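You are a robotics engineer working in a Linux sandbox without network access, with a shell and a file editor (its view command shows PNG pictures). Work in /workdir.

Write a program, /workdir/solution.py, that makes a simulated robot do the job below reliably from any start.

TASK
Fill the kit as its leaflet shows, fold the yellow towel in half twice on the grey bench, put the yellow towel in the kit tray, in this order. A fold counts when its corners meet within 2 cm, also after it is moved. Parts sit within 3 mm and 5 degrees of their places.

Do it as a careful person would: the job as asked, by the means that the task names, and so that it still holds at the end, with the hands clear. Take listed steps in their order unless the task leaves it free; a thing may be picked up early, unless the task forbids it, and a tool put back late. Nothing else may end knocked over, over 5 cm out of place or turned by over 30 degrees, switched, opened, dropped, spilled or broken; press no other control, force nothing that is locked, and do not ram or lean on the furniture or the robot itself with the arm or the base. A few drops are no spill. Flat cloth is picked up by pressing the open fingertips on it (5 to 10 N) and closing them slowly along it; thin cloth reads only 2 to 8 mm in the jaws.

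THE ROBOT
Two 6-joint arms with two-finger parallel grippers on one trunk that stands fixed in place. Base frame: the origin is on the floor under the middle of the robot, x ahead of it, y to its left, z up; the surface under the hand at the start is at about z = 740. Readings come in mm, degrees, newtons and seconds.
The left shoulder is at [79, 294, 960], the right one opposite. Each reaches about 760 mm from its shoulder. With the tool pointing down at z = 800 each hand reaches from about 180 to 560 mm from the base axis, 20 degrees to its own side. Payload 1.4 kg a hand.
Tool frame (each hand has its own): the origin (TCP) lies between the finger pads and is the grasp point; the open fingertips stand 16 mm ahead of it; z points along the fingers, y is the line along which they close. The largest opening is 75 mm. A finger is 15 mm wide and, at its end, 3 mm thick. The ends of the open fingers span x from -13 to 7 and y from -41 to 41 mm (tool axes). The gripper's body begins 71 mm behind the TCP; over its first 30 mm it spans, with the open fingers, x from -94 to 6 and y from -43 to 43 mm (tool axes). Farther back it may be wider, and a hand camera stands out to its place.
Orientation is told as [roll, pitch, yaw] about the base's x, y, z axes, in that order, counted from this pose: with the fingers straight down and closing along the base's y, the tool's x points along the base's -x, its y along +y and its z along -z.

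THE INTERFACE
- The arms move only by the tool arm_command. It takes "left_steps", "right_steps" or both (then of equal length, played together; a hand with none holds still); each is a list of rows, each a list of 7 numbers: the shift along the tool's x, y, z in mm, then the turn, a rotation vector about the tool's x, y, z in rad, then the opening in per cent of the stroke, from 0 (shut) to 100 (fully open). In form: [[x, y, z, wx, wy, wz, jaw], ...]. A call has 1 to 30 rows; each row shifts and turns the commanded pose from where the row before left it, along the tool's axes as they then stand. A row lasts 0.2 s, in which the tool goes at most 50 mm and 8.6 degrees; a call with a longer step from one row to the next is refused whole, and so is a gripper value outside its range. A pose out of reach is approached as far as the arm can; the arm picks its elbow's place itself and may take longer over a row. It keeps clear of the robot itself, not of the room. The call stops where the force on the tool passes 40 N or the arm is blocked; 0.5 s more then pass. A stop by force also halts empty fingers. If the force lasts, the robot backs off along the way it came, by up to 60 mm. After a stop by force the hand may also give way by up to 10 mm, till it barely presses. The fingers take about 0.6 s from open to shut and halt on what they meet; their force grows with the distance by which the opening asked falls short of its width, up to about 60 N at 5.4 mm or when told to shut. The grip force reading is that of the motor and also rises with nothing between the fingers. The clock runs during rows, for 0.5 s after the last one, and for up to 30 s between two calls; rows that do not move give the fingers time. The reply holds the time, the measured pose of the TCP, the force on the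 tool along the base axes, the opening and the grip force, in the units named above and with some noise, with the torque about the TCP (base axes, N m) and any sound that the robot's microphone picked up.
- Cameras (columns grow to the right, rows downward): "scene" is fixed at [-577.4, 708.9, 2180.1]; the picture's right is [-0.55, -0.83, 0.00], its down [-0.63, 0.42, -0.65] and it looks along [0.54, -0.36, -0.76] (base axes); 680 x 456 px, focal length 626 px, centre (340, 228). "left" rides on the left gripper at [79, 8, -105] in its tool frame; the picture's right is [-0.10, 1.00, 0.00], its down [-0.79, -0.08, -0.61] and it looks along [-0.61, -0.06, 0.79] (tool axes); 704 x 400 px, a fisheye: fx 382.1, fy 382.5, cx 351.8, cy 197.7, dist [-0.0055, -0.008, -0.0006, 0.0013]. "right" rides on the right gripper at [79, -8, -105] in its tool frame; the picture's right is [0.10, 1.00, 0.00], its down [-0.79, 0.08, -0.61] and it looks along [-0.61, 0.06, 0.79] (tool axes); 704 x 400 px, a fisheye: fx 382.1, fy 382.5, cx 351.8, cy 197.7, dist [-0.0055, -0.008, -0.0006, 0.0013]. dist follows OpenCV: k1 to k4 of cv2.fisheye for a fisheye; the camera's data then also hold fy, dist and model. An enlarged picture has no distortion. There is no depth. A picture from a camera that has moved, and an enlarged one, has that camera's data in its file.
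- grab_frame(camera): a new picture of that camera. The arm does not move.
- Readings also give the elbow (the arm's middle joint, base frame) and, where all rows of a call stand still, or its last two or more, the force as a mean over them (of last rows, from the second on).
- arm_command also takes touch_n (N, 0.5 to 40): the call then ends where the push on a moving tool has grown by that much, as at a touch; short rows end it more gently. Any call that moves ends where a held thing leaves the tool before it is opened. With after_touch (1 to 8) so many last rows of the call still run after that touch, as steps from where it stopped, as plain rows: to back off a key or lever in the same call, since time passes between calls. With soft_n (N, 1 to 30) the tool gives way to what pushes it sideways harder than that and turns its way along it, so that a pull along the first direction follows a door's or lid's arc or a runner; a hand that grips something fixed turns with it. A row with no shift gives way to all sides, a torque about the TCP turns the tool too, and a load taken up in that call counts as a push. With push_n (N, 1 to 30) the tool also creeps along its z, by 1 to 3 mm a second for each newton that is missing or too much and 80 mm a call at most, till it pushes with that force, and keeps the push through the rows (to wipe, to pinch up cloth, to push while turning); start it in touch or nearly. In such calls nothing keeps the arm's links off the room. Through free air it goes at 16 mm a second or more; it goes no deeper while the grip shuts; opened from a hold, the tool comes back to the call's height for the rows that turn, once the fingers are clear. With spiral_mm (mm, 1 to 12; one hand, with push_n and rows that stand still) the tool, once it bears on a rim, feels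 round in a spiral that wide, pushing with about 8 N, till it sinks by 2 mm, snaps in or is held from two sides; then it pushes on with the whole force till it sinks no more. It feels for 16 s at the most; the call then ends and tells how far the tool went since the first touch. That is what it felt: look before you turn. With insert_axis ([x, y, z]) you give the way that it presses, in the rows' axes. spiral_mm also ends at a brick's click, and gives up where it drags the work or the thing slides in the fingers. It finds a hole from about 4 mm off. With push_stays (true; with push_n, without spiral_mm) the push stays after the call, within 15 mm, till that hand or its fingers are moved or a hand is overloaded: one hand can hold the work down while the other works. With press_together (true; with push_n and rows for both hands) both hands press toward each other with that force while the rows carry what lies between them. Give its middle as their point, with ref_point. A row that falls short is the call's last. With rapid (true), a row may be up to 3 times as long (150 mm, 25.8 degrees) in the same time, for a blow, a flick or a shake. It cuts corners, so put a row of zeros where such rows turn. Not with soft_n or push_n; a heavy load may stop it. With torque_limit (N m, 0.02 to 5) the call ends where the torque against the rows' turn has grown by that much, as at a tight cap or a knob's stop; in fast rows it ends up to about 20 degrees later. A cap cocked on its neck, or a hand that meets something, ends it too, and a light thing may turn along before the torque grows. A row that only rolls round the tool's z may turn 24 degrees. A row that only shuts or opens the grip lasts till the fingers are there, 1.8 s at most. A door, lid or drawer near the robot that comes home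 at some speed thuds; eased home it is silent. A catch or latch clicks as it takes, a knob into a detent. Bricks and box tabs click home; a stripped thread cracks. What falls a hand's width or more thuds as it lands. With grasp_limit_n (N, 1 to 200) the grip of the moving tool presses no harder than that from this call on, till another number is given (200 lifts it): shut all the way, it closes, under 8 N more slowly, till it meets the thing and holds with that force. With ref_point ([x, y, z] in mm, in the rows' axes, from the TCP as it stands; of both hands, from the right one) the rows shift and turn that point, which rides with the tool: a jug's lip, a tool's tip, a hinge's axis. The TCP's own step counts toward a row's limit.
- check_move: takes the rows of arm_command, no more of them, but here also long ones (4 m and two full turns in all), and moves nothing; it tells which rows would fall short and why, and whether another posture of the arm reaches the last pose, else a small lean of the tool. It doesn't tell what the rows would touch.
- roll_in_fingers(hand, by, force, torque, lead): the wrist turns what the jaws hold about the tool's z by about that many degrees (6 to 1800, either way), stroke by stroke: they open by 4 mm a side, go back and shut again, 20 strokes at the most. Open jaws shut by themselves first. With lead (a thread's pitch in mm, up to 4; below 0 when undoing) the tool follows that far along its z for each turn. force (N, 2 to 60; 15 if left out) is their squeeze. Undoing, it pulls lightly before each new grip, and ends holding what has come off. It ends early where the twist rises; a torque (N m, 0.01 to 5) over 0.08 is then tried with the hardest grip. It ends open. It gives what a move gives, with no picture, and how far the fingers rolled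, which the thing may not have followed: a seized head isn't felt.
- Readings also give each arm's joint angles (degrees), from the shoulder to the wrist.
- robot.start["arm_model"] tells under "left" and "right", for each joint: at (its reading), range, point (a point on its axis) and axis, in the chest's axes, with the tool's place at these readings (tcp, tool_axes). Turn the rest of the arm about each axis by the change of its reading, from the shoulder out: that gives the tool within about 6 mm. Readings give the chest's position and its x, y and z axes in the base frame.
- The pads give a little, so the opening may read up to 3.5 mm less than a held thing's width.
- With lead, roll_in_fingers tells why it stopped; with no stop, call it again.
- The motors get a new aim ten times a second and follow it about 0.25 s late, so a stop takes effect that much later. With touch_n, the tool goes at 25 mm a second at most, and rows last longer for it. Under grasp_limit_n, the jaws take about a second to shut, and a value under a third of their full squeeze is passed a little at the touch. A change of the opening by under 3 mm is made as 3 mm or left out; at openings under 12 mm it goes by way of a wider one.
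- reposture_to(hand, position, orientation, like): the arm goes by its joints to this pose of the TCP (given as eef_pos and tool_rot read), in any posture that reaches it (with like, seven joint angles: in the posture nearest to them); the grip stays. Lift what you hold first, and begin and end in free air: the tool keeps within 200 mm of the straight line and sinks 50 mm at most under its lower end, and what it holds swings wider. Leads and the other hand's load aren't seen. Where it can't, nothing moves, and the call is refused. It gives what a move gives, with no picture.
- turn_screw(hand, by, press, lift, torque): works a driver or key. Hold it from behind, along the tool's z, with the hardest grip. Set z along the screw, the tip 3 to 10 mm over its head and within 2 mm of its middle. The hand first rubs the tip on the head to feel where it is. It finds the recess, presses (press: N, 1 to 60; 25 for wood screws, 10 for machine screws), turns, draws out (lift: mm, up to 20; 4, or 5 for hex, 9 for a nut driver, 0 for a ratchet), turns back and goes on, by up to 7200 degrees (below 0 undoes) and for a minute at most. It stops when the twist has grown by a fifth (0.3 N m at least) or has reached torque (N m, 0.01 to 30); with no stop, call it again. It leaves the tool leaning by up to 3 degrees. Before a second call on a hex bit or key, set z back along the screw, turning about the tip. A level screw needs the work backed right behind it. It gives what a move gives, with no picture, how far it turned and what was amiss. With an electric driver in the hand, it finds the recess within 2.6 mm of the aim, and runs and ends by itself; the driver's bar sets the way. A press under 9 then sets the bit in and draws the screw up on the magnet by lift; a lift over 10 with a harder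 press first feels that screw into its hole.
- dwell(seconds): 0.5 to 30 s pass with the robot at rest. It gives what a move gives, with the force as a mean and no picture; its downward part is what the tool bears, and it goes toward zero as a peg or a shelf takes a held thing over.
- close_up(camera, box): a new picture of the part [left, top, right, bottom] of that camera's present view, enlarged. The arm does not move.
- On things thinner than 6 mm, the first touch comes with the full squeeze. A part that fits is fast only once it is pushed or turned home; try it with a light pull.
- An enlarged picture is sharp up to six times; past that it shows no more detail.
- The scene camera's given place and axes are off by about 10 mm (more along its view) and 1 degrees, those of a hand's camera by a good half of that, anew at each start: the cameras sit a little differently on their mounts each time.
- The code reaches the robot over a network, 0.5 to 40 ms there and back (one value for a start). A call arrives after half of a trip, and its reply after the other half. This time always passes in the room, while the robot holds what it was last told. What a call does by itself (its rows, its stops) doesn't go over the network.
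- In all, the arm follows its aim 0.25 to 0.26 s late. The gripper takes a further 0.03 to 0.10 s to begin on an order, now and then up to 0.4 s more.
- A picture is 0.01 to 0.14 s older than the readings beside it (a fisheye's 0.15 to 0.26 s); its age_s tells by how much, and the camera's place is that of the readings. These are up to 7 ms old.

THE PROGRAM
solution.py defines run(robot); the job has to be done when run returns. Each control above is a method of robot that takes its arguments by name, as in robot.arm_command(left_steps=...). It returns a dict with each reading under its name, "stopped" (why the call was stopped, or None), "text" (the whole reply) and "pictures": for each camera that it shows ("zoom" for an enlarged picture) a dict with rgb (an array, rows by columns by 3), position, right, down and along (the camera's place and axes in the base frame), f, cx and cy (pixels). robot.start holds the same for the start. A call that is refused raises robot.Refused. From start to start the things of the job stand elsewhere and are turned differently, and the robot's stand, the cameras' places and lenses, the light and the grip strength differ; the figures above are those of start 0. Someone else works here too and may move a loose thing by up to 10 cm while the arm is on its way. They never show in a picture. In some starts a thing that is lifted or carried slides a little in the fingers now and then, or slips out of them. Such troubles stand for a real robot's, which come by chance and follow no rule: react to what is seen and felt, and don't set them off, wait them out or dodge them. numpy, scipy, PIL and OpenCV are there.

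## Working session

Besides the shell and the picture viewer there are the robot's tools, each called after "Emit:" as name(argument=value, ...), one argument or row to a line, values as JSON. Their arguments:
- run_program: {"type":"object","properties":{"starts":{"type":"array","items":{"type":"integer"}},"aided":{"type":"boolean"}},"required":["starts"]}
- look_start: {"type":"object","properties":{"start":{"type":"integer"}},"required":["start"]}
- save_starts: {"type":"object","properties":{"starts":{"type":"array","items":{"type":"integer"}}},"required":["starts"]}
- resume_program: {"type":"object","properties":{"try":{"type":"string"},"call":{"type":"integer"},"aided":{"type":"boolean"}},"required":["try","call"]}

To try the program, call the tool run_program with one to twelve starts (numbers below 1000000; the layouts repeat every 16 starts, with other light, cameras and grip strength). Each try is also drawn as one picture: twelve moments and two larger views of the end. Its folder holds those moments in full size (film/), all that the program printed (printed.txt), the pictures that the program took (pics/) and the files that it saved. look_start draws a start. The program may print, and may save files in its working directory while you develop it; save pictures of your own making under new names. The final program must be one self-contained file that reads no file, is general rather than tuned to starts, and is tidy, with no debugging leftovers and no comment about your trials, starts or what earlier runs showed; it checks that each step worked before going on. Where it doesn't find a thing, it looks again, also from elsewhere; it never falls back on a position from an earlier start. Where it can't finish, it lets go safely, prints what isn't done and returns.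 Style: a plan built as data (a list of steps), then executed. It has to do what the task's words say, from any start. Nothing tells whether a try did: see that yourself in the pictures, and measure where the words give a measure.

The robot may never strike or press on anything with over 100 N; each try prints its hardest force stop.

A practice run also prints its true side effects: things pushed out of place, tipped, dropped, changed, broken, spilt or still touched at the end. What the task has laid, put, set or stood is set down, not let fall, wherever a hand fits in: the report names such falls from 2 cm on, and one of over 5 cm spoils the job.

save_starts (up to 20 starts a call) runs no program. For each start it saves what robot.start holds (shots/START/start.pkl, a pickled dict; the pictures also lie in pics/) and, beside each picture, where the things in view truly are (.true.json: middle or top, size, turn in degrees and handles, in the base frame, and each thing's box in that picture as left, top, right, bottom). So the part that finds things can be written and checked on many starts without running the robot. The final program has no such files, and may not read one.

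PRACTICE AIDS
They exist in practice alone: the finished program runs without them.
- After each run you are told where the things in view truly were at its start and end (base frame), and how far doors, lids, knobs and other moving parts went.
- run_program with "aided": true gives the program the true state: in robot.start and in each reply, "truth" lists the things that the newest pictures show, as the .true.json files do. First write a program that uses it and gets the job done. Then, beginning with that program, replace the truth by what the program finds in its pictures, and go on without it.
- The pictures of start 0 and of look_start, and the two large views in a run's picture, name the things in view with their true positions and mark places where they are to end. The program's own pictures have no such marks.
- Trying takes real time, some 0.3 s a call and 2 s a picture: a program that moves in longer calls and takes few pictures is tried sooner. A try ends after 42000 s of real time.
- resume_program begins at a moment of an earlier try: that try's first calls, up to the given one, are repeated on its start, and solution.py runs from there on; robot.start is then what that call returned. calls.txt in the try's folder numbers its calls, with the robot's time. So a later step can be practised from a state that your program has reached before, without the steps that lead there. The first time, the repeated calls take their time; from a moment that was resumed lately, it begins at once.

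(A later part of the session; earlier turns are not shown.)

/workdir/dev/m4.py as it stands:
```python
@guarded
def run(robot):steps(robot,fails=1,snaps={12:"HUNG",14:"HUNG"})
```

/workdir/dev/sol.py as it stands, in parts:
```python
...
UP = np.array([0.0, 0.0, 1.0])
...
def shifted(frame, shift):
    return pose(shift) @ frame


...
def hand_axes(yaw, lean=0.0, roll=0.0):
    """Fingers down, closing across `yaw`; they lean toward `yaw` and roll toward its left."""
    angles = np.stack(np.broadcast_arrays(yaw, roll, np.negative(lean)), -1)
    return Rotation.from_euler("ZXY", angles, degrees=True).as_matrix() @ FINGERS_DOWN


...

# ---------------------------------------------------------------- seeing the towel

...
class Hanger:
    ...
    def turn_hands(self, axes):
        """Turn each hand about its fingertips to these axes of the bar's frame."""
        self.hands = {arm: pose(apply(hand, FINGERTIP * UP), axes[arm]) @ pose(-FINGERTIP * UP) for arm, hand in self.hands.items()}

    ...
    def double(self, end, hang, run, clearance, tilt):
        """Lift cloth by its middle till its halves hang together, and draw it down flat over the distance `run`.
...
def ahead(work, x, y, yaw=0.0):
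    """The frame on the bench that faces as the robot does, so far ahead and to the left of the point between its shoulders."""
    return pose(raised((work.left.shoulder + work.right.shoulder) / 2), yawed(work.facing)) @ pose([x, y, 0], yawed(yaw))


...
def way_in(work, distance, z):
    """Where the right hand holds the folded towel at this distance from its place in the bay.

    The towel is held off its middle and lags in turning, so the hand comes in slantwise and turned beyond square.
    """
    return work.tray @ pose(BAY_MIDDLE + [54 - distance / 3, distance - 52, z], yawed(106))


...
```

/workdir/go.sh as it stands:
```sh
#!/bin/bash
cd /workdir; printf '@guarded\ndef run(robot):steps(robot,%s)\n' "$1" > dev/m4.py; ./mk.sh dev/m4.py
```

```bash
cd /workdir && ./ed <<'EOF'
f=F('i')
f.rep("hanger.double(ahead(work, 296, -90, 42), depth / 2 - 32, 205, 10, 22)","hanger.double(shifted(ahead(work, 296, -90, 42), 5 * UP), depth / 2 - 34, 205, 12, 14)")
f.rep("""    end = way_in(work, 228, 8)
""","""    end = way_in(work, 228, 8)
    hanger.turn_hands({right: hand_axes(-90, -14, 44)})
""")
EOF
./go.sh 'fails=1,snaps={14:"HUNG"}'
```

```text
(no output)
```

Emit:
run_program(
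  starts=[0,1,3,4,6,7,10,11,12,13,14,15],
  aided=true,
)

```text
start 0: the program ran to its end; ended at 991 s after 426 calls; force stops 0; side effects: none; picture: runs/154_start0/film.png
truly, at the start (base frame, mm): red plum stamp middle [372.0, -189.0, 760.0], turned 6.0 degrees; blue wave stamp middle [398.0, -303.0, 760.0], turned 167.0 degrees; green pine stamp middle [606.0, -168.0, 760.0], turned 37.0 degrees; purple iris stamp middle [316.0, -292.0, 760.0], turned 147.0 degrees; red ink jar middle [464.0, -340.0, 760.0], turned 137.0 degrees; blue ink jar middle [444.0, -231.0, 760.0], turned 59.0 degrees; green ink jar middle [509.0, -223.0, 760.0], turned 87.0 degrees; yellow towel middle [476.0, 320.0, 761.0], its own corners [[503.0, 335.0, 741.0], [512.0, 238.0, 748.0], [498.0, 262.0, 789.0], [377.0, 364.0, 741.0]], 28% lying open; grey bench top [585.0, 180.0, 740.0], turned 90.0 degrees; kit tray top [499.0, -5.0, 745.0], turned 90.0 degrees; kit tray middle [445.0, -5.0, 753.0], turned -90.0 degrees
truly, at the end (base frame, mm): red plum stamp middle [315.0, -277.0, 765.0], turned -90.0 degrees; blue wave stamp middle [315.0, -329.0, 765.0], turned -90.0 degrees; green pine stamp middle [314.0, -381.0, 765.0], turned -90.0 degrees; purple iris stamp middle [312.0, -433.0, 765.0], turned -91.0 degrees; red ink jar middle [366.0, -292.0, 765.0], turned 118.0 degrees; blue ink jar middle [366.0, -356.0, 765.0], turned 38.0 degrees; green ink jar middle [364.0, -420.0, 765.0], turned 125.0 degrees; yellow towel middle [422.0, 51.0, 745.0], its own corners [[520.0, -48.0, 749.0], [301.0, -122.0, 743.0], [275.0, 211.0, 741.0], [553.0, 204.0, 741.0]], 77% lying open; grey bench top [585.0, 180.0, 740.0], turned 90.0 degrees; kit tray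 top [504.0, -358.0, 745.0], turned 90.0 degrees; kit tray middle [450.0, -357.0, 753.0], turned -90.0 degrees

start 1: the program ran to its end; ended at 764 s after 359 calls; force stops 0; side effects: none; picture: runs/154_start1/film.png
truly, at the start (base frame, mm): red plum stamp middle [551.0, -199.0, 760.0], turned -67.0 degrees; blue wave stamp middle [334.0, -167.0, 760.0], turned 156.0 degrees; green pine stamp middle [480.0, -362.0, 760.0], turned -59.0 degrees; purple iris stamp middle [310.0, -283.0, 760.0], turned 82.0 degrees; red ink jar middle [302.0, -226.0, 760.0], turned -63.0 degrees; blue ink jar middle [540.0, -277.0, 760.0], turned -150.0 degrees; green ink jar middle [447.0, -282.0, 760.0], turned 86.0 degrees; yellow towel middle [399.0, 375.0, 759.0], its own corners [[425.0, 394.0, 741.0], [435.0, 286.0, 743.0], [425.0, 311.0, 793.0], [273.0, 464.0, 741.0]], 28% lying open; grey bench top [535.0, 180.0, 740.0], turned 90.0 degrees; kit tray top [449.0, -5.0, 745.0], turned 90.0 degrees; kit tray middle [395.0, -5.0, 753.0], turned -90.0 degrees
truly, at the end (base frame, mm): red plum stamp middle [261.0, 71.0, 765.0], turned -90.0 degrees; blue wave stamp middle [261.0, 19.0, 765.0], turned -90.0 degrees; green pine stamp middle [260.0, -33.0, 765.0], turned -90.0 degrees; purple iris stamp middle [261.0, -86.0, 765.0], turned -90.0 degrees; red ink jar middle [312.0, 57.0, 765.0], turned 13.0 degrees; blue ink jar middle [312.0, -7.0, 765.0], turned 134.0 degrees; green ink jar middle [311.0, -72.0, 765.0], turned 42.0 degrees; yellow towel middle [475.0, -8.0, 749.0], its own corners [[556.0, 56.0, 746.0], [551.0, 63.0, 746.0], [556.0, 70.0, 748.0], [554.0, 63.0, 753.0]], 27% lying open; grey bench top [535.0, 180.0, 740.0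], turned 90.0 degrees; kit tray top [451.0, -8.0, 745.0], turned 90.0 degrees

start 3: the program ran to its end; ended at 809 s after 414 calls; force stops 0; side effects: none; picture: runs/154_start3/film.png
truly, at the start (base frame, mm): red plum stamp middle [469.0, -462.0, 760.0], turned 153.0 degrees; blue wave stamp middle [343.0, -427.0, 760.0], turned -110.0 degrees; green pine stamp middle [434.0, -355.0, 760.0], turned -116.0 degrees; purple iris stamp middle [275.0, -371.0, 760.0], turned -157.0 degrees; red ink jar middle [602.0, -404.0, 760.0], turned 125.0 degrees; blue ink jar middle [350.0, -339.0, 760.0], turned 105.0 degrees; green ink jar middle [608.0, -285.0, 760.0], turned 156.0 degrees; yellow towel middle [365.0, 190.0, 760.0], its own corners [[384.0, 218.0, 741.0], [400.0, 116.0, 745.0], [392.0, 127.0, 783.0], [249.0, 248.0, 741.0]], 27% lying open; grey bench top [535.0, 30.0, 740.0], turned 90.0 degrees; kit tray top [449.0, -155.0, 745.0], turned 90.0 degrees; kit tray middle [395.0, -155.0, 753.0], turned -90.0 degrees
truly, at the end (base frame, mm): red plum stamp middle [266.0, -319.0, 765.0], turned -90.0 degrees; blue wave stamp middle [266.0, -371.0, 765.0], turned -91.0 degrees; green pine stamp middle [265.0, -423.0, 765.0], turned -91.0 degrees; purple iris stamp middle [263.0, -475.0, 765.0], turned -91.0 degrees; red ink jar middle [316.0, -334.0, 765.0], turned -105.0 degrees; blue ink jar middle [316.0, -397.0, 765.0], turned 163.0 degrees; green ink jar middle [316.0, -461.0, 765.0], turned -102.0 degrees; yellow towel middle [446.0, 59.0, 753.0], its own corners [[439.0, -76.0, 741.0], [423.0, -105.0, 741.0], [413.0, 200.0, 770.0], [442.0, 182.0, 741.0]], 25% lying open; grey bench top [535.0, 30.0, 740.0],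 turned 90.0 degrees; kit tray top [455.0, -399.0, 745.0], turned 90.0 degrees; kit leaflet middle [741.0, -22.0, 873.0], turned -97.0 degrees; kit tray middle [401.0, -399.0, 753.0], turned -90.0 degrees

start 4: the program ran to its end; ended at 879 s after 397 calls; force stops 0; side effects: none; picture: runs/154_start4/film.png
truly, at the start (base frame, mm): red plum stamp middle [222.0, -255.0, 760.0], turned -29.0 degrees; blue wave stamp middle [512.0, -288.0, 760.0], turned -136.0 degrees; green pine stamp middle [409.0, -389.0, 760.0], turned -167.0 degrees; purple iris stamp middle [223.0, -311.0, 760.0], turned 173.0 degrees; red ink jar middle [353.0, -318.0, 760.0], turned -147.0 degrees; blue ink jar middle [319.0, -389.0, 760.0], turned -154.0 degrees; green ink jar middle [565.0, -317.0, 760.0], turned -4.0 degrees; yellow towel middle [437.0, 305.0, 761.0], its own corners [[471.0, 307.0, 741.0], [433.0, 221.0, 749.0], [431.0, 230.0, 781.0], [374.0, 445.0, 741.0]], 29% lying open; grey bench top [535.0, 80.0, 740.0], turned 90.0 degrees; kit tray top [449.0, -105.0, 745.0], turned 90.0 degrees; kit tray middle [395.0, -105.0, 753.0], turned -90.0 degrees
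truly, at the end (base frame, mm): red plum stamp middle [260.0, -24.0, 765.0], turned -89.0 degrees; blue wave stamp middle [260.0, -77.0, 765.0], turned -90.0 degrees; purple iris stamp middle [261.0, -181.0, 765.0], turned -89.0 degrees; red ink jar middle [310.0, -39.0, 765.0], turned -161.0 degrees; green ink jar middle [312.0, -166.0, 765.0], turned 72.0 degrees; yellow towel middle [461.0, -108.0, 749.0], its own corners [[537.0, -36.0, 753.0], [546.0, -50.0, 746.0], [540.0, -31.0, 746.0], [537.0, -29.0, 750.0]], 26% lying open; grey bench top [535.0, 80.0, 740.0], turned 90.0 degrees; kit tray top [450.0, -100.0, 745.0], turned 91.0 degrees

start 6: the program ran to its end; ended at 678 s after 316 calls; force stops 0; side effects: none; picture: runs/154_start6/film.png
truly, at the start (base frame, mm): red plum stamp middle [323.0, -384.0, 760.0], turned 69.0 degrees; blue wave stamp middle [600.0, -374.0, 760.0], turned -72.0 degrees; green pine stamp middle [373.0, -404.0, 760.0], turned 176.0 degrees; purple iris stamp middle [329.0, -480.0, 760.0], turned 167.0 degrees; red ink jar middle [482.0, -445.0, 760.0], turned 16.0 degrees; blue ink jar middle [387.0, -516.0, 760.0], turned 17.0 degrees; green ink jar middle [554.0, -443.0, 760.0], turned 67.0 degrees; yellow towel middle [415.0, 136.0, 760.0], its own corners [[443.0, 154.0, 741.0], [408.0, 50.0, 752.0], [431.0, 61.0, 792.0], [341.0, 261.0, 741.0]], 26% lying open; grey bench top [585.0, -20.0, 740.0], turned 90.0 degrees; kit tray top [499.0, -205.0, 745.0], turned 90.0 degrees; kit tray middle [445.0, -205.0, 753.0], turned -90.0 degrees
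truly, at the end (base frame, mm): red plum stamp middle [312.0, -324.0, 765.0], turned -90.0 degrees; blue wave stamp middle [312.0, -376.0, 765.0], turned -90.0 degrees; green pine stamp middle [311.0, -428.0, 765.0], turned -90.0 degrees; purple iris stamp middle [310.0, -482.0, 765.0], turned -92.0 degrees; red ink jar middle [363.0, -339.0, 765.0], turned 91.0 degrees; blue ink jar middle [362.0, -403.0, 765.0], turned 121.0 degrees; yellow towel middle [386.0, -29.0, 749.0], its own corners [[506.0, 38.0, 745.0], [327.0, -152.0, 745.0], [299.0, -173.0, 743.0], [531.0, 16.0, 741.0]], 41% lying open; grey bench top [585.0, -20.0, 740.0], turned 90.0 degrees; kit tray top [501.0, -404.0, 745.0], turned 90.0 degrees; kit leaflet middle [780.0, -172.0, 873.0], turned -94.0 degrees; kit tray middle [447.0, -404.0, 753.0], turned -90.0 degrees

start 7: the program ran to its end; ended at 1102 s after 460 calls; force stops 0; side effects: none; picture: runs/154_start7/film.png
truly, at the start (base frame, mm): red plum stamp middle [451.0, -370.0, 760.0], turned 154.0 degrees; blue wave stamp middle [568.0, -199.0, 760.0], turned -55.0 degrees; green pine stamp middle [654.0, -255.0, 760.0], turned 27.0 degrees; purple iris stamp middle [410.0, -156.0, 760.0], turned -72.0 degrees; red ink jar middle [733.0, -232.0, 760.0], turned -146.0 degrees; blue ink jar middle [547.0, -281.0, 760.0], turned 126.0 degrees; green ink jar middle [435.0, -262.0, 760.0], turned 105.0 degrees; yellow towel middle [435.0, 380.0, 759.0], its own corners [[459.0, 392.0, 741.0], [424.0, 289.0, 741.0], [448.0, 324.0, 782.0], [360.0, 477.0, 741.0]], 24% lying open; grey bench top [635.0, 180.0, 740.0], turned 90.0 degrees; kit tray top [549.0, -5.0, 745.0], turned 90.0 degrees; kit tray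 middle [495.0, -5.0, 753.0], turned -90.0 degrees
truly, at the end (base frame, mm): red plum stamp middle [364.0, -279.0, 765.0], turned -90.0 degrees; blue wave stamp middle [364.0, -331.0, 765.0], turned -90.0 degrees; green pine stamp middle [363.0, -383.0, 765.0], turned -90.0 degrees; purple iris stamp middle [362.0, -436.0, 765.0], turned -90.0 degrees; red ink jar middle [414.0, -294.0, 765.0], turned -147.0 degrees; blue ink jar middle [415.0, -358.0, 765.0], turned -146.0 degrees; green ink jar middle [413.0, -422.0, 765.0], turned 14.0 degrees; yellow towel middle [457.0, -107.0, 747.0], its own corners [[564.0, -49.0, 741.0], [458.0, -53.0, 741.0], [474.0, 1.0, 741.0], [526.0, -32.0, 745.0]], 31% lying open; grey bench top [635.0, 180.0, 740.0], turned 90.0 degrees; kit tray top [553.0, -358.0, 745.0], turned 90.0 degrees; kit tray middle [499.0, -358.0, 753.0], turned -90.0 degrees; kit leaflet middle [834.0, 150.0, 873.0], turned -84.0 degrees

start 10: the program ran to its end; ended at 899 s after 399 calls; force stops 0; side effects: none; picture: runs/154_start10/film.png
truly, at the start (base frame, mm): red plum stamp middle [310.0, -403.0, 760.0], turned -28.0 degrees; blue wave stamp middle [598.0, -376.0, 760.0], turned -109.0 degrees; green pine stamp middle [544.0, -471.0, 760.0], turned -115.0 degrees; purple iris stamp middle [427.0, -497.0, 760.0], turned 57.0 degrees; red ink jar middle [487.0, -341.0, 760.0], turned 179.0 degrees; blue ink jar middle [467.0, -406.0, 760.0], turned -47.0 degrees; green ink jar middle [683.0, -385.0, 760.0], turned 134.0 degrees; yellow towel middle [446.0, 258.0, 761.0], its own corners [[474.0, 273.0, 741.0], [459.0, 171.0, 755.0], [434.0, 174.0, 765.0], [379.0, 389.0, 741.0]], 27% lying open; grey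 bench top [585.0, 30.0, 740.0], turned 90.0 degrees; kit tray top [499.0, -155.0, 745.0], turned 90.0 degrees; kit tray middle [445.0, -155.0, 753.0], turned -90.0 degrees
truly, at the end (base frame, mm): red plum stamp middle [311.0, -82.0, 765.0], turned -89.0 degrees; blue wave stamp middle [311.0, -134.0, 765.0], turned -89.0 degrees; green pine stamp middle [313.0, -186.0, 765.0], turned -89.0 degrees; purple iris stamp middle [313.0, -239.0, 765.0], turned -89.0 degrees; red ink jar middle [362.0, -96.0, 765.0], turned 165.0 degrees; blue ink jar middle [362.0, -159.0, 765.0], turned -31.0 degrees; green ink jar middle [364.0, -225.0, 765.0], turned 147.0 degrees; yellow towel middle [518.0, -153.0, 749.0], its own corners [[606.0, -91.0, 756.0], [606.0, -97.0, 746.0], [604.0, -92.0, 748.0], [606.0, -88.0, 752.0]], 26% lying open; grey bench top [585.0, 30.0, 740.0], turned 90.0 degrees; kit tray top [502.0, -157.0, 745.0], turned 91.0 degrees

start 11: the program ran to its end; ended at 960 s after 420 calls; force stops 0; side effects: none; picture: runs/154_start11/film.png
truly, at the start (base frame, mm): red plum stamp middle [572.0, -308.0, 760.0], turned -174.0 degrees; blue wave stamp middle [640.0, -223.0, 760.0], turned 39.0 degrees; green pine stamp middle [423.0, -368.0, 760.0], turned 5.0 degrees; purple iris stamp middle [440.0, -276.0, 760.0], turned 77.0 degrees; red ink jar middle [359.0, -236.0, 760.0], turned 89.0 degrees; blue ink jar middle [669.0, -369.0, 760.0], turned 170.0 degrees; green ink jar middle [510.0, -262.0, 760.0], turned -135.0 degrees; yellow towel middle [484.0, 264.0, 761.0], its own corners [[507.0, 295.0, 741.0], [512.0, 177.0, 745.0], [497.0, 196.0, 800.0], [373.0, 349.0, 741.0]], 26% lying open; grey bench top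 [635.0, 130.0, 740.0], turned 90.0 degrees; kit tray top [549.0, -55.0, 745.0], turned 90.0 degrees; kit tray middle [495.0, -55.0, 753.0], turned -90.0 degrees
truly, at the end (base frame, mm): red plum stamp middle [367.0, -320.0, 765.0], turned -90.0 degrees; blue wave stamp middle [366.0, -372.0, 765.0], turned -90.0 degrees; green pine stamp middle [365.0, -424.0, 765.0], turned -90.0 degrees; purple iris stamp middle [364.0, -476.0, 765.0], turned -90.0 degrees; red ink jar middle [418.0, -334.0, 765.0], turned -16.0 degrees; blue ink jar middle [417.0, -399.0, 765.0], turned 167.0 degrees; yellow towel middle [414.0, 7.0, 751.0], its own corners [[540.0, 49.0, 752.0], [337.0, -120.0, 741.0], [277.0, -71.0, 742.0], [534.0, 47.0, 748.0]], 35% lying open; grey bench top [635.0, 130.0, 740.0], turned 90.0 degrees; kit tray top [555.0, -400.0, 745.0], turned 90.0 degrees; kit tray middle [501.0, -400.0, 753.0], turned -90.0 degrees; kit leaflet middle [816.0, -100.0, 873.0], turned -90.0 degrees

start 12: the program ran to its end; ended at 1255 s after 513 calls; force stops 0; side effects: none; picture: runs/154_start12/film.png
truly, at the start (base frame, mm): red plum stamp middle [544.0, -384.0, 760.0], turned -145.0 degrees; blue wave stamp middle [236.0, -366.0, 760.0], turned -152.0 degrees; green pine stamp middle [437.0, -390.0, 760.0], turned 10.0 degrees; purple iris stamp middle [486.0, -334.0, 760.0], turned -20.0 degrees; red ink jar middle [313.0, -261.0, 760.0], turned 162.0 degrees; blue ink jar middle [334.0, -370.0, 760.0], turned -70.0 degrees; green ink jar middle [480.0, -277.0, 760.0], turned 2.0 degrees; yellow towel middle [368.0, 324.0, 759.0], its own corners [[394.0, 341.0, 741.0], [380.0, 239.0, 746.0], [397.0, 271.0, 793.0], [275.0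, 432.0, 741.0]], 26% lying open; grey bench top [535.0, 80.0, 740.0], turned 90.0 degrees; kit tray top [449.0, -105.0, 745.0], turned 90.0 degrees; kit tray middle [395.0, -105.0, 753.0], turned -90.0 degrees
truly, at the end (base frame, mm): red plum stamp middle [267.0, -317.0, 765.0], turned -91.0 degrees; blue wave stamp middle [266.0, -369.0, 765.0], turned -91.0 degrees; green pine stamp middle [265.0, -422.0, 765.0], turned -91.0 degrees; purple iris stamp middle [264.0, -475.0, 765.0], turned -91.0 degrees; red ink jar middle [317.0, -332.0, 765.0], turned -140.0 degrees; blue ink jar middle [316.0, -397.0, 765.0], turned -116.0 degrees; green ink jar middle [315.0, -462.0, 765.0], turned -76.0 degrees; yellow towel middle [394.0, -162.0, 745.0], its own corners [[486.0, -117.0, 741.0], [448.0, -62.0, 741.0], [483.0, -100.0, 742.0], [456.0, -115.0, 746.0]], 29% lying open; grey bench top [535.0, 80.0, 740.0], turned 90.0 degrees; kit tray top [455.0, -399.0, 745.0], turned 89.0 degrees; kit tray middle [401.0, -398.0, 753.0], turned -91.0 degrees; kit leaflet middle [728.0, -167.0, 873.0], turned -96.0 degrees

start 13: the program ran to its end; ended at 1168 s after 475 calls; force stops 0; side effects: none; picture: runs/154_start13/film.png
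truly, at the start (base frame, mm): red plum stamp middle [718.0, -157.0, 760.0], turned -113.0 degrees; blue wave stamp middle [350.0, -208.0, 760.0], turned 11.0 degrees; green pine stamp middle [687.0, -241.0, 760.0], turned -31.0 degrees; purple iris stamp middle [463.0, -267.0, 760.0], turned -54.0 degrees; red ink jar middle [565.0, -260.0, 760.0], turned 40.0 degrees; blue ink jar middle [496.0, -368.0, 760.0], turned 31.0 degrees; green ink jar middle [362.0, -284.0, 760.0], turned -12.0 degrees; yellow towel middle [428.0, 282.0, 761.0], its own corners [[457.0, 287.0, 741.0], [433.0, 188.0, 755.0], [425.0, 210.0, 794.0], [332.0, 401.0, 741.0]], 28% lying open; grey bench top [585.0, 130.0, 740.0], turned 90.0 degrees; kit tray top [499.0, -55.0, 745.0], turned 90.0 degrees; kit tray middle [445.0, -55.0, 753.0], turned -90.0 degrees
truly, at the end (base frame, mm): red plum stamp middle [315.0, -318.0, 765.0], turned -91.0 degrees; blue wave stamp middle [314.0, -370.0, 765.0], turned -91.0 degrees; green pine stamp middle [314.0, -422.0, 765.0], turned -91.0 degrees; purple iris stamp middle [312.0, -475.0, 765.0], turned -91.0 degrees; red ink jar middle [366.0, -333.0, 765.0], turned -52.0 degrees; blue ink jar middle [365.0, -397.0, 765.0], turned 136.0 degrees; green ink jar middle [363.0, -461.0, 765.0], turned 90.0 degrees; yellow towel middle [399.0, -12.0, 743.0], its own corners [[552.0, 88.0, 741.0], [404.0, -188.0, 746.0], [356.0, -185.0, 742.0], [543.0, 68.0, 741.0]], 54% lying open; grey bench top [585.0, 130.0, 740.0], turned 90.0 degrees; kit tray top [503.0, -398.0, 745.0], turned 89.0 degrees; kit tray middle [449.0, -398.0, 753.0], turned -91.0 degrees

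start 14: the program ran to its end; ended at 784 s after 352 calls; force stops 0; side effects: none; picture: runs/154_start14/film.png
truly, at the start (base frame, mm): red plum stamp middle [508.0, -364.0, 760.0], turned 20.0 degrees; blue wave stamp middle [716.0, -202.0, 760.0], turned -113.0 degrees; green pine stamp middle [366.0, -326.0, 760.0], turned -123.0 degrees; purple iris stamp middle [332.0, -246.0, 760.0], turned 19.0 degrees; red ink jar middle [454.0, -298.0, 760.0], turned 61.0 degrees; blue ink jar middle [425.0, -220.0, 760.0], turned 34.0 degrees; green ink jar middle [284.0, -323.0, 760.0], turned 16.0 degrees; yellow towel middle [472.0, 237.0, 761.0], its own corners [[501.0, 253.0, 742.0], [480.0, 156.0, 746.0], [487.0, 171.0, 790.0], [400.0, 325.0, 741.0]], 25% lying open; grey bench top [585.0, 130.0, 740.0], turned 90.0 degrees; kit tray top [499.0, -55.0, 745.0], turned 90.0 degrees; kit tray middle [445.0, -55.0, 753.0], turned -90.0 degrees
truly, at the end (base frame, mm): red plum stamp middle [315.0, -313.0, 765.0], turned -91.0 degrees; blue wave stamp middle [314.0, -365.0, 765.0], turned -91.0 degrees; green pine stamp middle [313.0, -417.0, 765.0], turned -91.0 degrees; purple iris stamp middle [311.0, -469.0, 765.0], turned -91.0 degrees; red ink jar middle [366.0, -328.0, 765.0], turned 73.0 degrees; blue ink jar middle [364.0, -393.0, 765.0], turned -15.0 degrees; green ink jar middle [362.0, -456.0, 765.0], turned 117.0 degrees; yellow towel middle [429.0, -119.0, 747.0], its own corners [[551.0, -88.0, 745.0], [377.0, -70.0, 741.0], [431.0, 3.0, 750.0], [542.0, -105.0, 753.0]], 33% lying open; grey bench top [585.0, 130.0, 740.0], turned 90.0 degrees; kit tray top [503.0, -396.0, 745.0], turned 89.0 degrees; kit tray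 middle [449.0, -394.0, 753.0], turned -91.0 degrees; kit leaflet middle [743.0, 60.0, 873.0], turned -88.0 degrees

start 15: the program ran to its end; ended at 1194 s after 491 calls; force stops 0; side effects: none; picture: runs/154_start15/film.png
truly, at the start (base frame, mm): red plum stamp middle [614.0, -334.0, 760.0], turned -79.0 degrees; blue wave stamp middle [350.0, -277.0, 760.0], turned 97.0 degrees; green pine stamp middle [711.0, -236.0, 760.0], turned -129.0 degrees; purple iris stamp middle [368.0, -354.0, 760.0], turned -96.0 degrees; red ink jar middle [537.0, -265.0, 760.0], turned 67.0 degrees; blue ink jar middle [427.0, -309.0, 760.0], turned 27.0 degrees; green ink jar middle [475.0, -469.0, 760.0], turned 50.0 degrees; yellow towel middle [439.0, 262.0, 761.0], its own corners [[463.0, 266.0, 741.0], [458.0, 172.0, 743.0], [462.0, 208.0, 787.0], [337.0, 334.0, 741.0]], 27% lying open; grey bench top [635.0, 80.0, 740.0], turned 90.0 degrees; kit tray top [549.0, -105.0, 745.0], turned 90.0 degrees; kit tray middle [495.0, -105.0, 753.0], turned -90.0 degrees
truly, at the end (base frame, mm): red plum stamp middle [366.0, -315.0, 765.0], turned -91.0 degrees; blue wave stamp middle [366.0, -367.0, 765.0], turned -91.0 degrees; green pine stamp middle [365.0, -419.0, 765.0], turned -90.0 degrees; purple iris stamp middle [364.0, -472.0, 765.0], turned -91.0 degrees; red ink jar middle [417.0, -331.0, 765.0], turned 141.0 degrees; blue ink jar middle [418.0, -394.0, 765.0], turned -64.0 degrees; green ink jar middle [417.0, -458.0, 765.0], turned 29.0 degrees; yellow towel middle [473.0, 42.0, 743.0], its own corners [[589.0, -116.0, 741.0], [324.0, -124.0, 741.0], [334.0, 204.0, 741.0], [584.0, 212.0, 746.0]], 89% lying open; kit tray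 top [556.0, -396.0, 745.0], turned 89.0 degrees; kit tray middle [502.0, -395.0, 753.0], turned -91.0 degrees
```

```bash
cd /workdir; python3 sm.py ^154 | sed -E 's/[0-9]+x[0-9]+\/[0-9]+ ?//g; s/the towel//g'
```

```text
154_start0 .25 T .41 H233 .34 x H235 .38 H198 .44 H235 .52 H204 .44 H223 .56 <<375:towel does not lie open yet>> .56 H239 .6 H240 .75 t2176
154_start1 .28 T .48 H245 .75 SSF1@280(e3,15) F2@314(e17) TRAY@336(e13) t1328
154_start10 .27 T .57 H247 .59 x H186 .75 H229 .78 SSF1@319(e4,13) F2@357(e58) TRAY@379(e12) t1734
154_start11 .26 T .45 H256 .69 H216 .86 H224 .8 SSSSF1@396(e19,42) <<415:fingers did not catch the cloth>> t1521
154_start12 .26 T .57 H260 .71 x H239 .8 SSS<<301: does not lie flat>> .93 H259 .89 SS<<348: does not lie flat>> .93 x H268 .8 H240 .86 SSSF1@471(e8,23) F2@508(e68) <<511:'s corners do not meet>> t2161
154_start13 .27 T .35 T .32 T .34 H285 .43 H196 .67 H230 .74 SSSS<<383: does not lie flat>> .94 H230 .84 SSSF1@473(e21,48) <<474:'s corners do not meet>> t1935
154_start14 .24 T .49 H162 .59 H251 .8 SSF1@311(e6,11) F2@346(e20,90) <<350:'s corners do not meet>> t1386
154_start15 .25 T .42 H246 .45 H247 .85 SS<<300: does not lie flat>> .96 x H252 .77 SSSS<<382: does not lie flat>> .87 x H264 .73 SSSS<<462: does not lie flat>> .85 H251 .88 t1940
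154_start3 .27 T .41 H198 .7 H218 .74 H237 .89 S<<344: does not lie flat>> .96 STOP@353: Ra <<360:not get where they were sent>> Ra Ra Ra Ra Ra Ra <<371:not get where it was sent>> Ra Ra Ra Ra Ra Ra <<378:not get where it was sent>> Ra Ra Ra Ra Ra Ra <<385:not get where it was sent>> Ra Ra Ra Ra Ra Ra <<392:not get where it was sent>> Ra Ra Ra Ra Ra Ra <<399:not get where it was sent>> Ra Ra Ra Ra Ra Ra <<406:not get where it was sent>> Ra Ra Ra Ra Ra Ra <<413:not get where it was sent>> t1307
154_start4 .29 T .48 H296 .47 x H201 .72 H231 .81 SSF1@318(e2,5) F2@352(e31) Ra Ra Ra TRAY@375(e24) t1668
154_start6 .25 T .37 H181 .46 H251 .77 SSF1@291(e22,38) x <<311:fingers did not catch the cloth>> t1218
154_start7 .23 T .45 H247 .56 H222 .56 x H254 .76 SSSS<<339: does not lie flat>> .93 H267 .84 SSF1@419(e9,41) F2@454(e41,56) <<458:'s corners do not meet>> t1857
```

```bash
cd /workdir && ls && wc -l src/*.py && cat go.sh mk.sh && python3 sm.py ^154
```

```text
__pycache__
dev
ed
fl.sh
go.sh
l1.sh
lg.sh
mk.sh
pics
rn.sh
runs
rv.sh
shots
sm.py
solution.py
src
src_bite
src_c15
src_c16
src_c17
src_c19
src_c21
src_face
src_hem
src_mid
src_pull
src_ridge
src_two
start0
vt.sh
   496 src/a_base.py
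   158 src/b_tray.py
   217 src/c_cell.py
   281 src/d_parts.py
    81 src/e_leaflet.py
   301 src/f_kit.py
   177 src/g_towel.py
   294 src/h_cloth.py
   290 src/i_fold.py
    89 src/j_plan.py
  2384 total
#!/bin/bash
cd /workdir; printf '@guarded\ndef run(robot):steps(robot,%s)\n' "$1" > dev/m4.py; ./mk.sh dev/m4.py
#!/bin/bash
cd /workdir; cat src/[a-y]_*.py dev/dbg.py "$@" > solution.py; python3 -m py_compile solution.py; cat src/[a-y]_*.py > dev/sol.py; cat >> dev/sol.py <<'F'

import pickle
np.set_printoptions(precision=1,suppress=True,linewidth=200)
VIEWS=[{}]
def log(*a):print(*a)
def views(run):
    L=pickle.load(open(f'/workdir/runs/{run}/views.pkl','rb'))
    for l in L:
        v=View.__new__(View);v.__dict__.update(l['view']);
        if v.rgb.ndim<3:v.rgb=cv2.imdecode(v.rgb,-1);v.clear=cv2.imdecode(v.clear,-1)
        v.clear=v.clear.astype(np.float32);l['view']=v
    return L
def TT(truth):
    t=truth['kit tray'];return inverse(pose([*t['centre'][:2],740],yawed(t['yaw']+90)))
def _mk(c,d):o=c.__new__(c);o.__dict__.update(d);return o
def _work(d):
    w=_mk(Workplace,d);w.left,w.right=w.arms=[_mk(Arm,{**a,'lens':_mk(View,a['lens'])}) for a in d['arms']];w.orders=[_mk(Part,o) for o in d['orders']]
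    w.parts={w.orders[i]:_mk(Part,p) for i,p in d['parts'].items()};w.filled={w.orders[i] for i in d['filled']};w.towel=d['towel'] and _mk(Shape,d['towel']);return w
def cp(run,n):return _work(pickle.load(open(f'/workdir/runs/{run}/cp{n}.pkl','rb'))['w'])
def say(*a):pass
F
echo "def rel(*a):return ''" >> dev/sol.py
grep '^def told' dev/dbg.py >> dev/sol.py
154_start0 .25 T .41 H233 .34 x H235 .38 H198 .44 H235 .52 H204 .44 H223 .56 <<375:towel does not lie open yet>> .56 H239 .6 H240 .75 t2176
154_start1 .28 T .48 H245 .75 S305x326/39 S313x334/3 F1@280(155x336/6 e3,15) F2@314(133x161/6 e17) TRAY@336(163x158/7 e13) t1328
154_start10 .27 T .57 H247 .59 x H186 .75 H229 .78 S319x309/16 S333x314/7 F1@319(167x317/4 e4,13) F2@357(74x164/3 e58) TRAY@379(159x167/4 e12) t1734
154_start11 .26 T .45 H256 .69 H216 .86 H224 .8 S282x307/16 S308x310/16 S328x312/5 S330x313/5 F1@396(166x324/12 e19,42) <<415:fingers did not catch the cloth>> t1521
154_start12 .26 T .57 H260 .71 x H239 .8 S293x332/23 S298x334/17 S298x333/17 <<301:the towel does not lie flat>> .93 H259 .89 S299x333/21 S300x332/24 <<348:the towel does not lie flat>> .93 x H268 .8 H240 .86 S300x333/9 S310x331/21 S310x333/11 F1@471(156x336/6 e8,23) F2@508(97x159/25 e68) <<511:the towel's corners do not meet>> t2161
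154_start13 .27 T .35 T .32 T .34 H285 .43 H196 .67 H230 .74 S278x301/27 S314x313/19 S312x305/9 S323x311/12 <<383:the towel does not lie flat>> .94 H230 .84 S279x307/17 S380x308/3 S323x311/8 F1@473(165x323/15 e21,48) <<474:the towel's corners do not meet>> t1935
154_start14 .24 T .49 H162 .59 H251 .8 S291x323/31 S304x334/6 F1@311(157x337/3 e6,11) F2@346(98x210/42 e20,90) <<350:the towel's corners do not meet>> t1386
154_start15 .25 T .42 H246 .45 H247 .85 S274x324/11 S307x328/8 <<300:the towel does not lie flat>> .96 x H252 .77 S280x332/20 S273x331/9 S274x332/10 S273x331/21 <<382:the towel does not lie flat>> .87 x H264 .73 S261x334/33 S256x331/16 S258x326/28 S263x331/17 <<462:the towel does not lie flat>> .85 H251 .88 t1940
154_start3 .27 T .41 H198 .7 H218 .74 H237 .89 S330x310/7 <<344:the towel does not lie flat>> .96 STOP@353: Ra <<360:not get where they were sent>> Ra Ra Ra Ra Ra Ra <<371:not get where it was sent>> Ra Ra Ra Ra Ra Ra <<378:not get where it was sent>> Ra Ra Ra Ra Ra Ra <<385:not get where it was sent>> Ra Ra Ra Ra Ra Ra <<392:not get where it was sent>> Ra Ra Ra Ra Ra Ra <<399:not get where it was sent>> Ra Ra Ra Ra Ra Ra <<406:not get where it was sent>> Ra Ra Ra Ra Ra Ra <<413:not get where it was sent>> t1307
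154_start4 .29 T .48 H296 .47 x H201 .72 H231 .81 S287x307/13 S329x310/7 F1@318(167x316/3 e2,5) F2@352(71x170/11 e31) Ra Ra Ra TRAY@375(160x167/5 e24) t1668
154_start6 .25 T .37 H181 .46 H251 .77 S311x312/9 S320x314/5 F1@291(175x321/9 e22,38) x <<311:fingers did not catch the cloth>> t1218
154_start7 .23 T .45 H247 .56 H222 .56 x H254 .76 S306x324/26 S310x331/6 S309x331/6 S305x330/9 <<339:the towel does not lie flat>> .93 H267 .84 S310x327/11 S316x330/4 F1@419(155x332/5 e9,41) F2@454(81x199/28 e41,56) <<458:the towel's corners do not meet>> t1857
```

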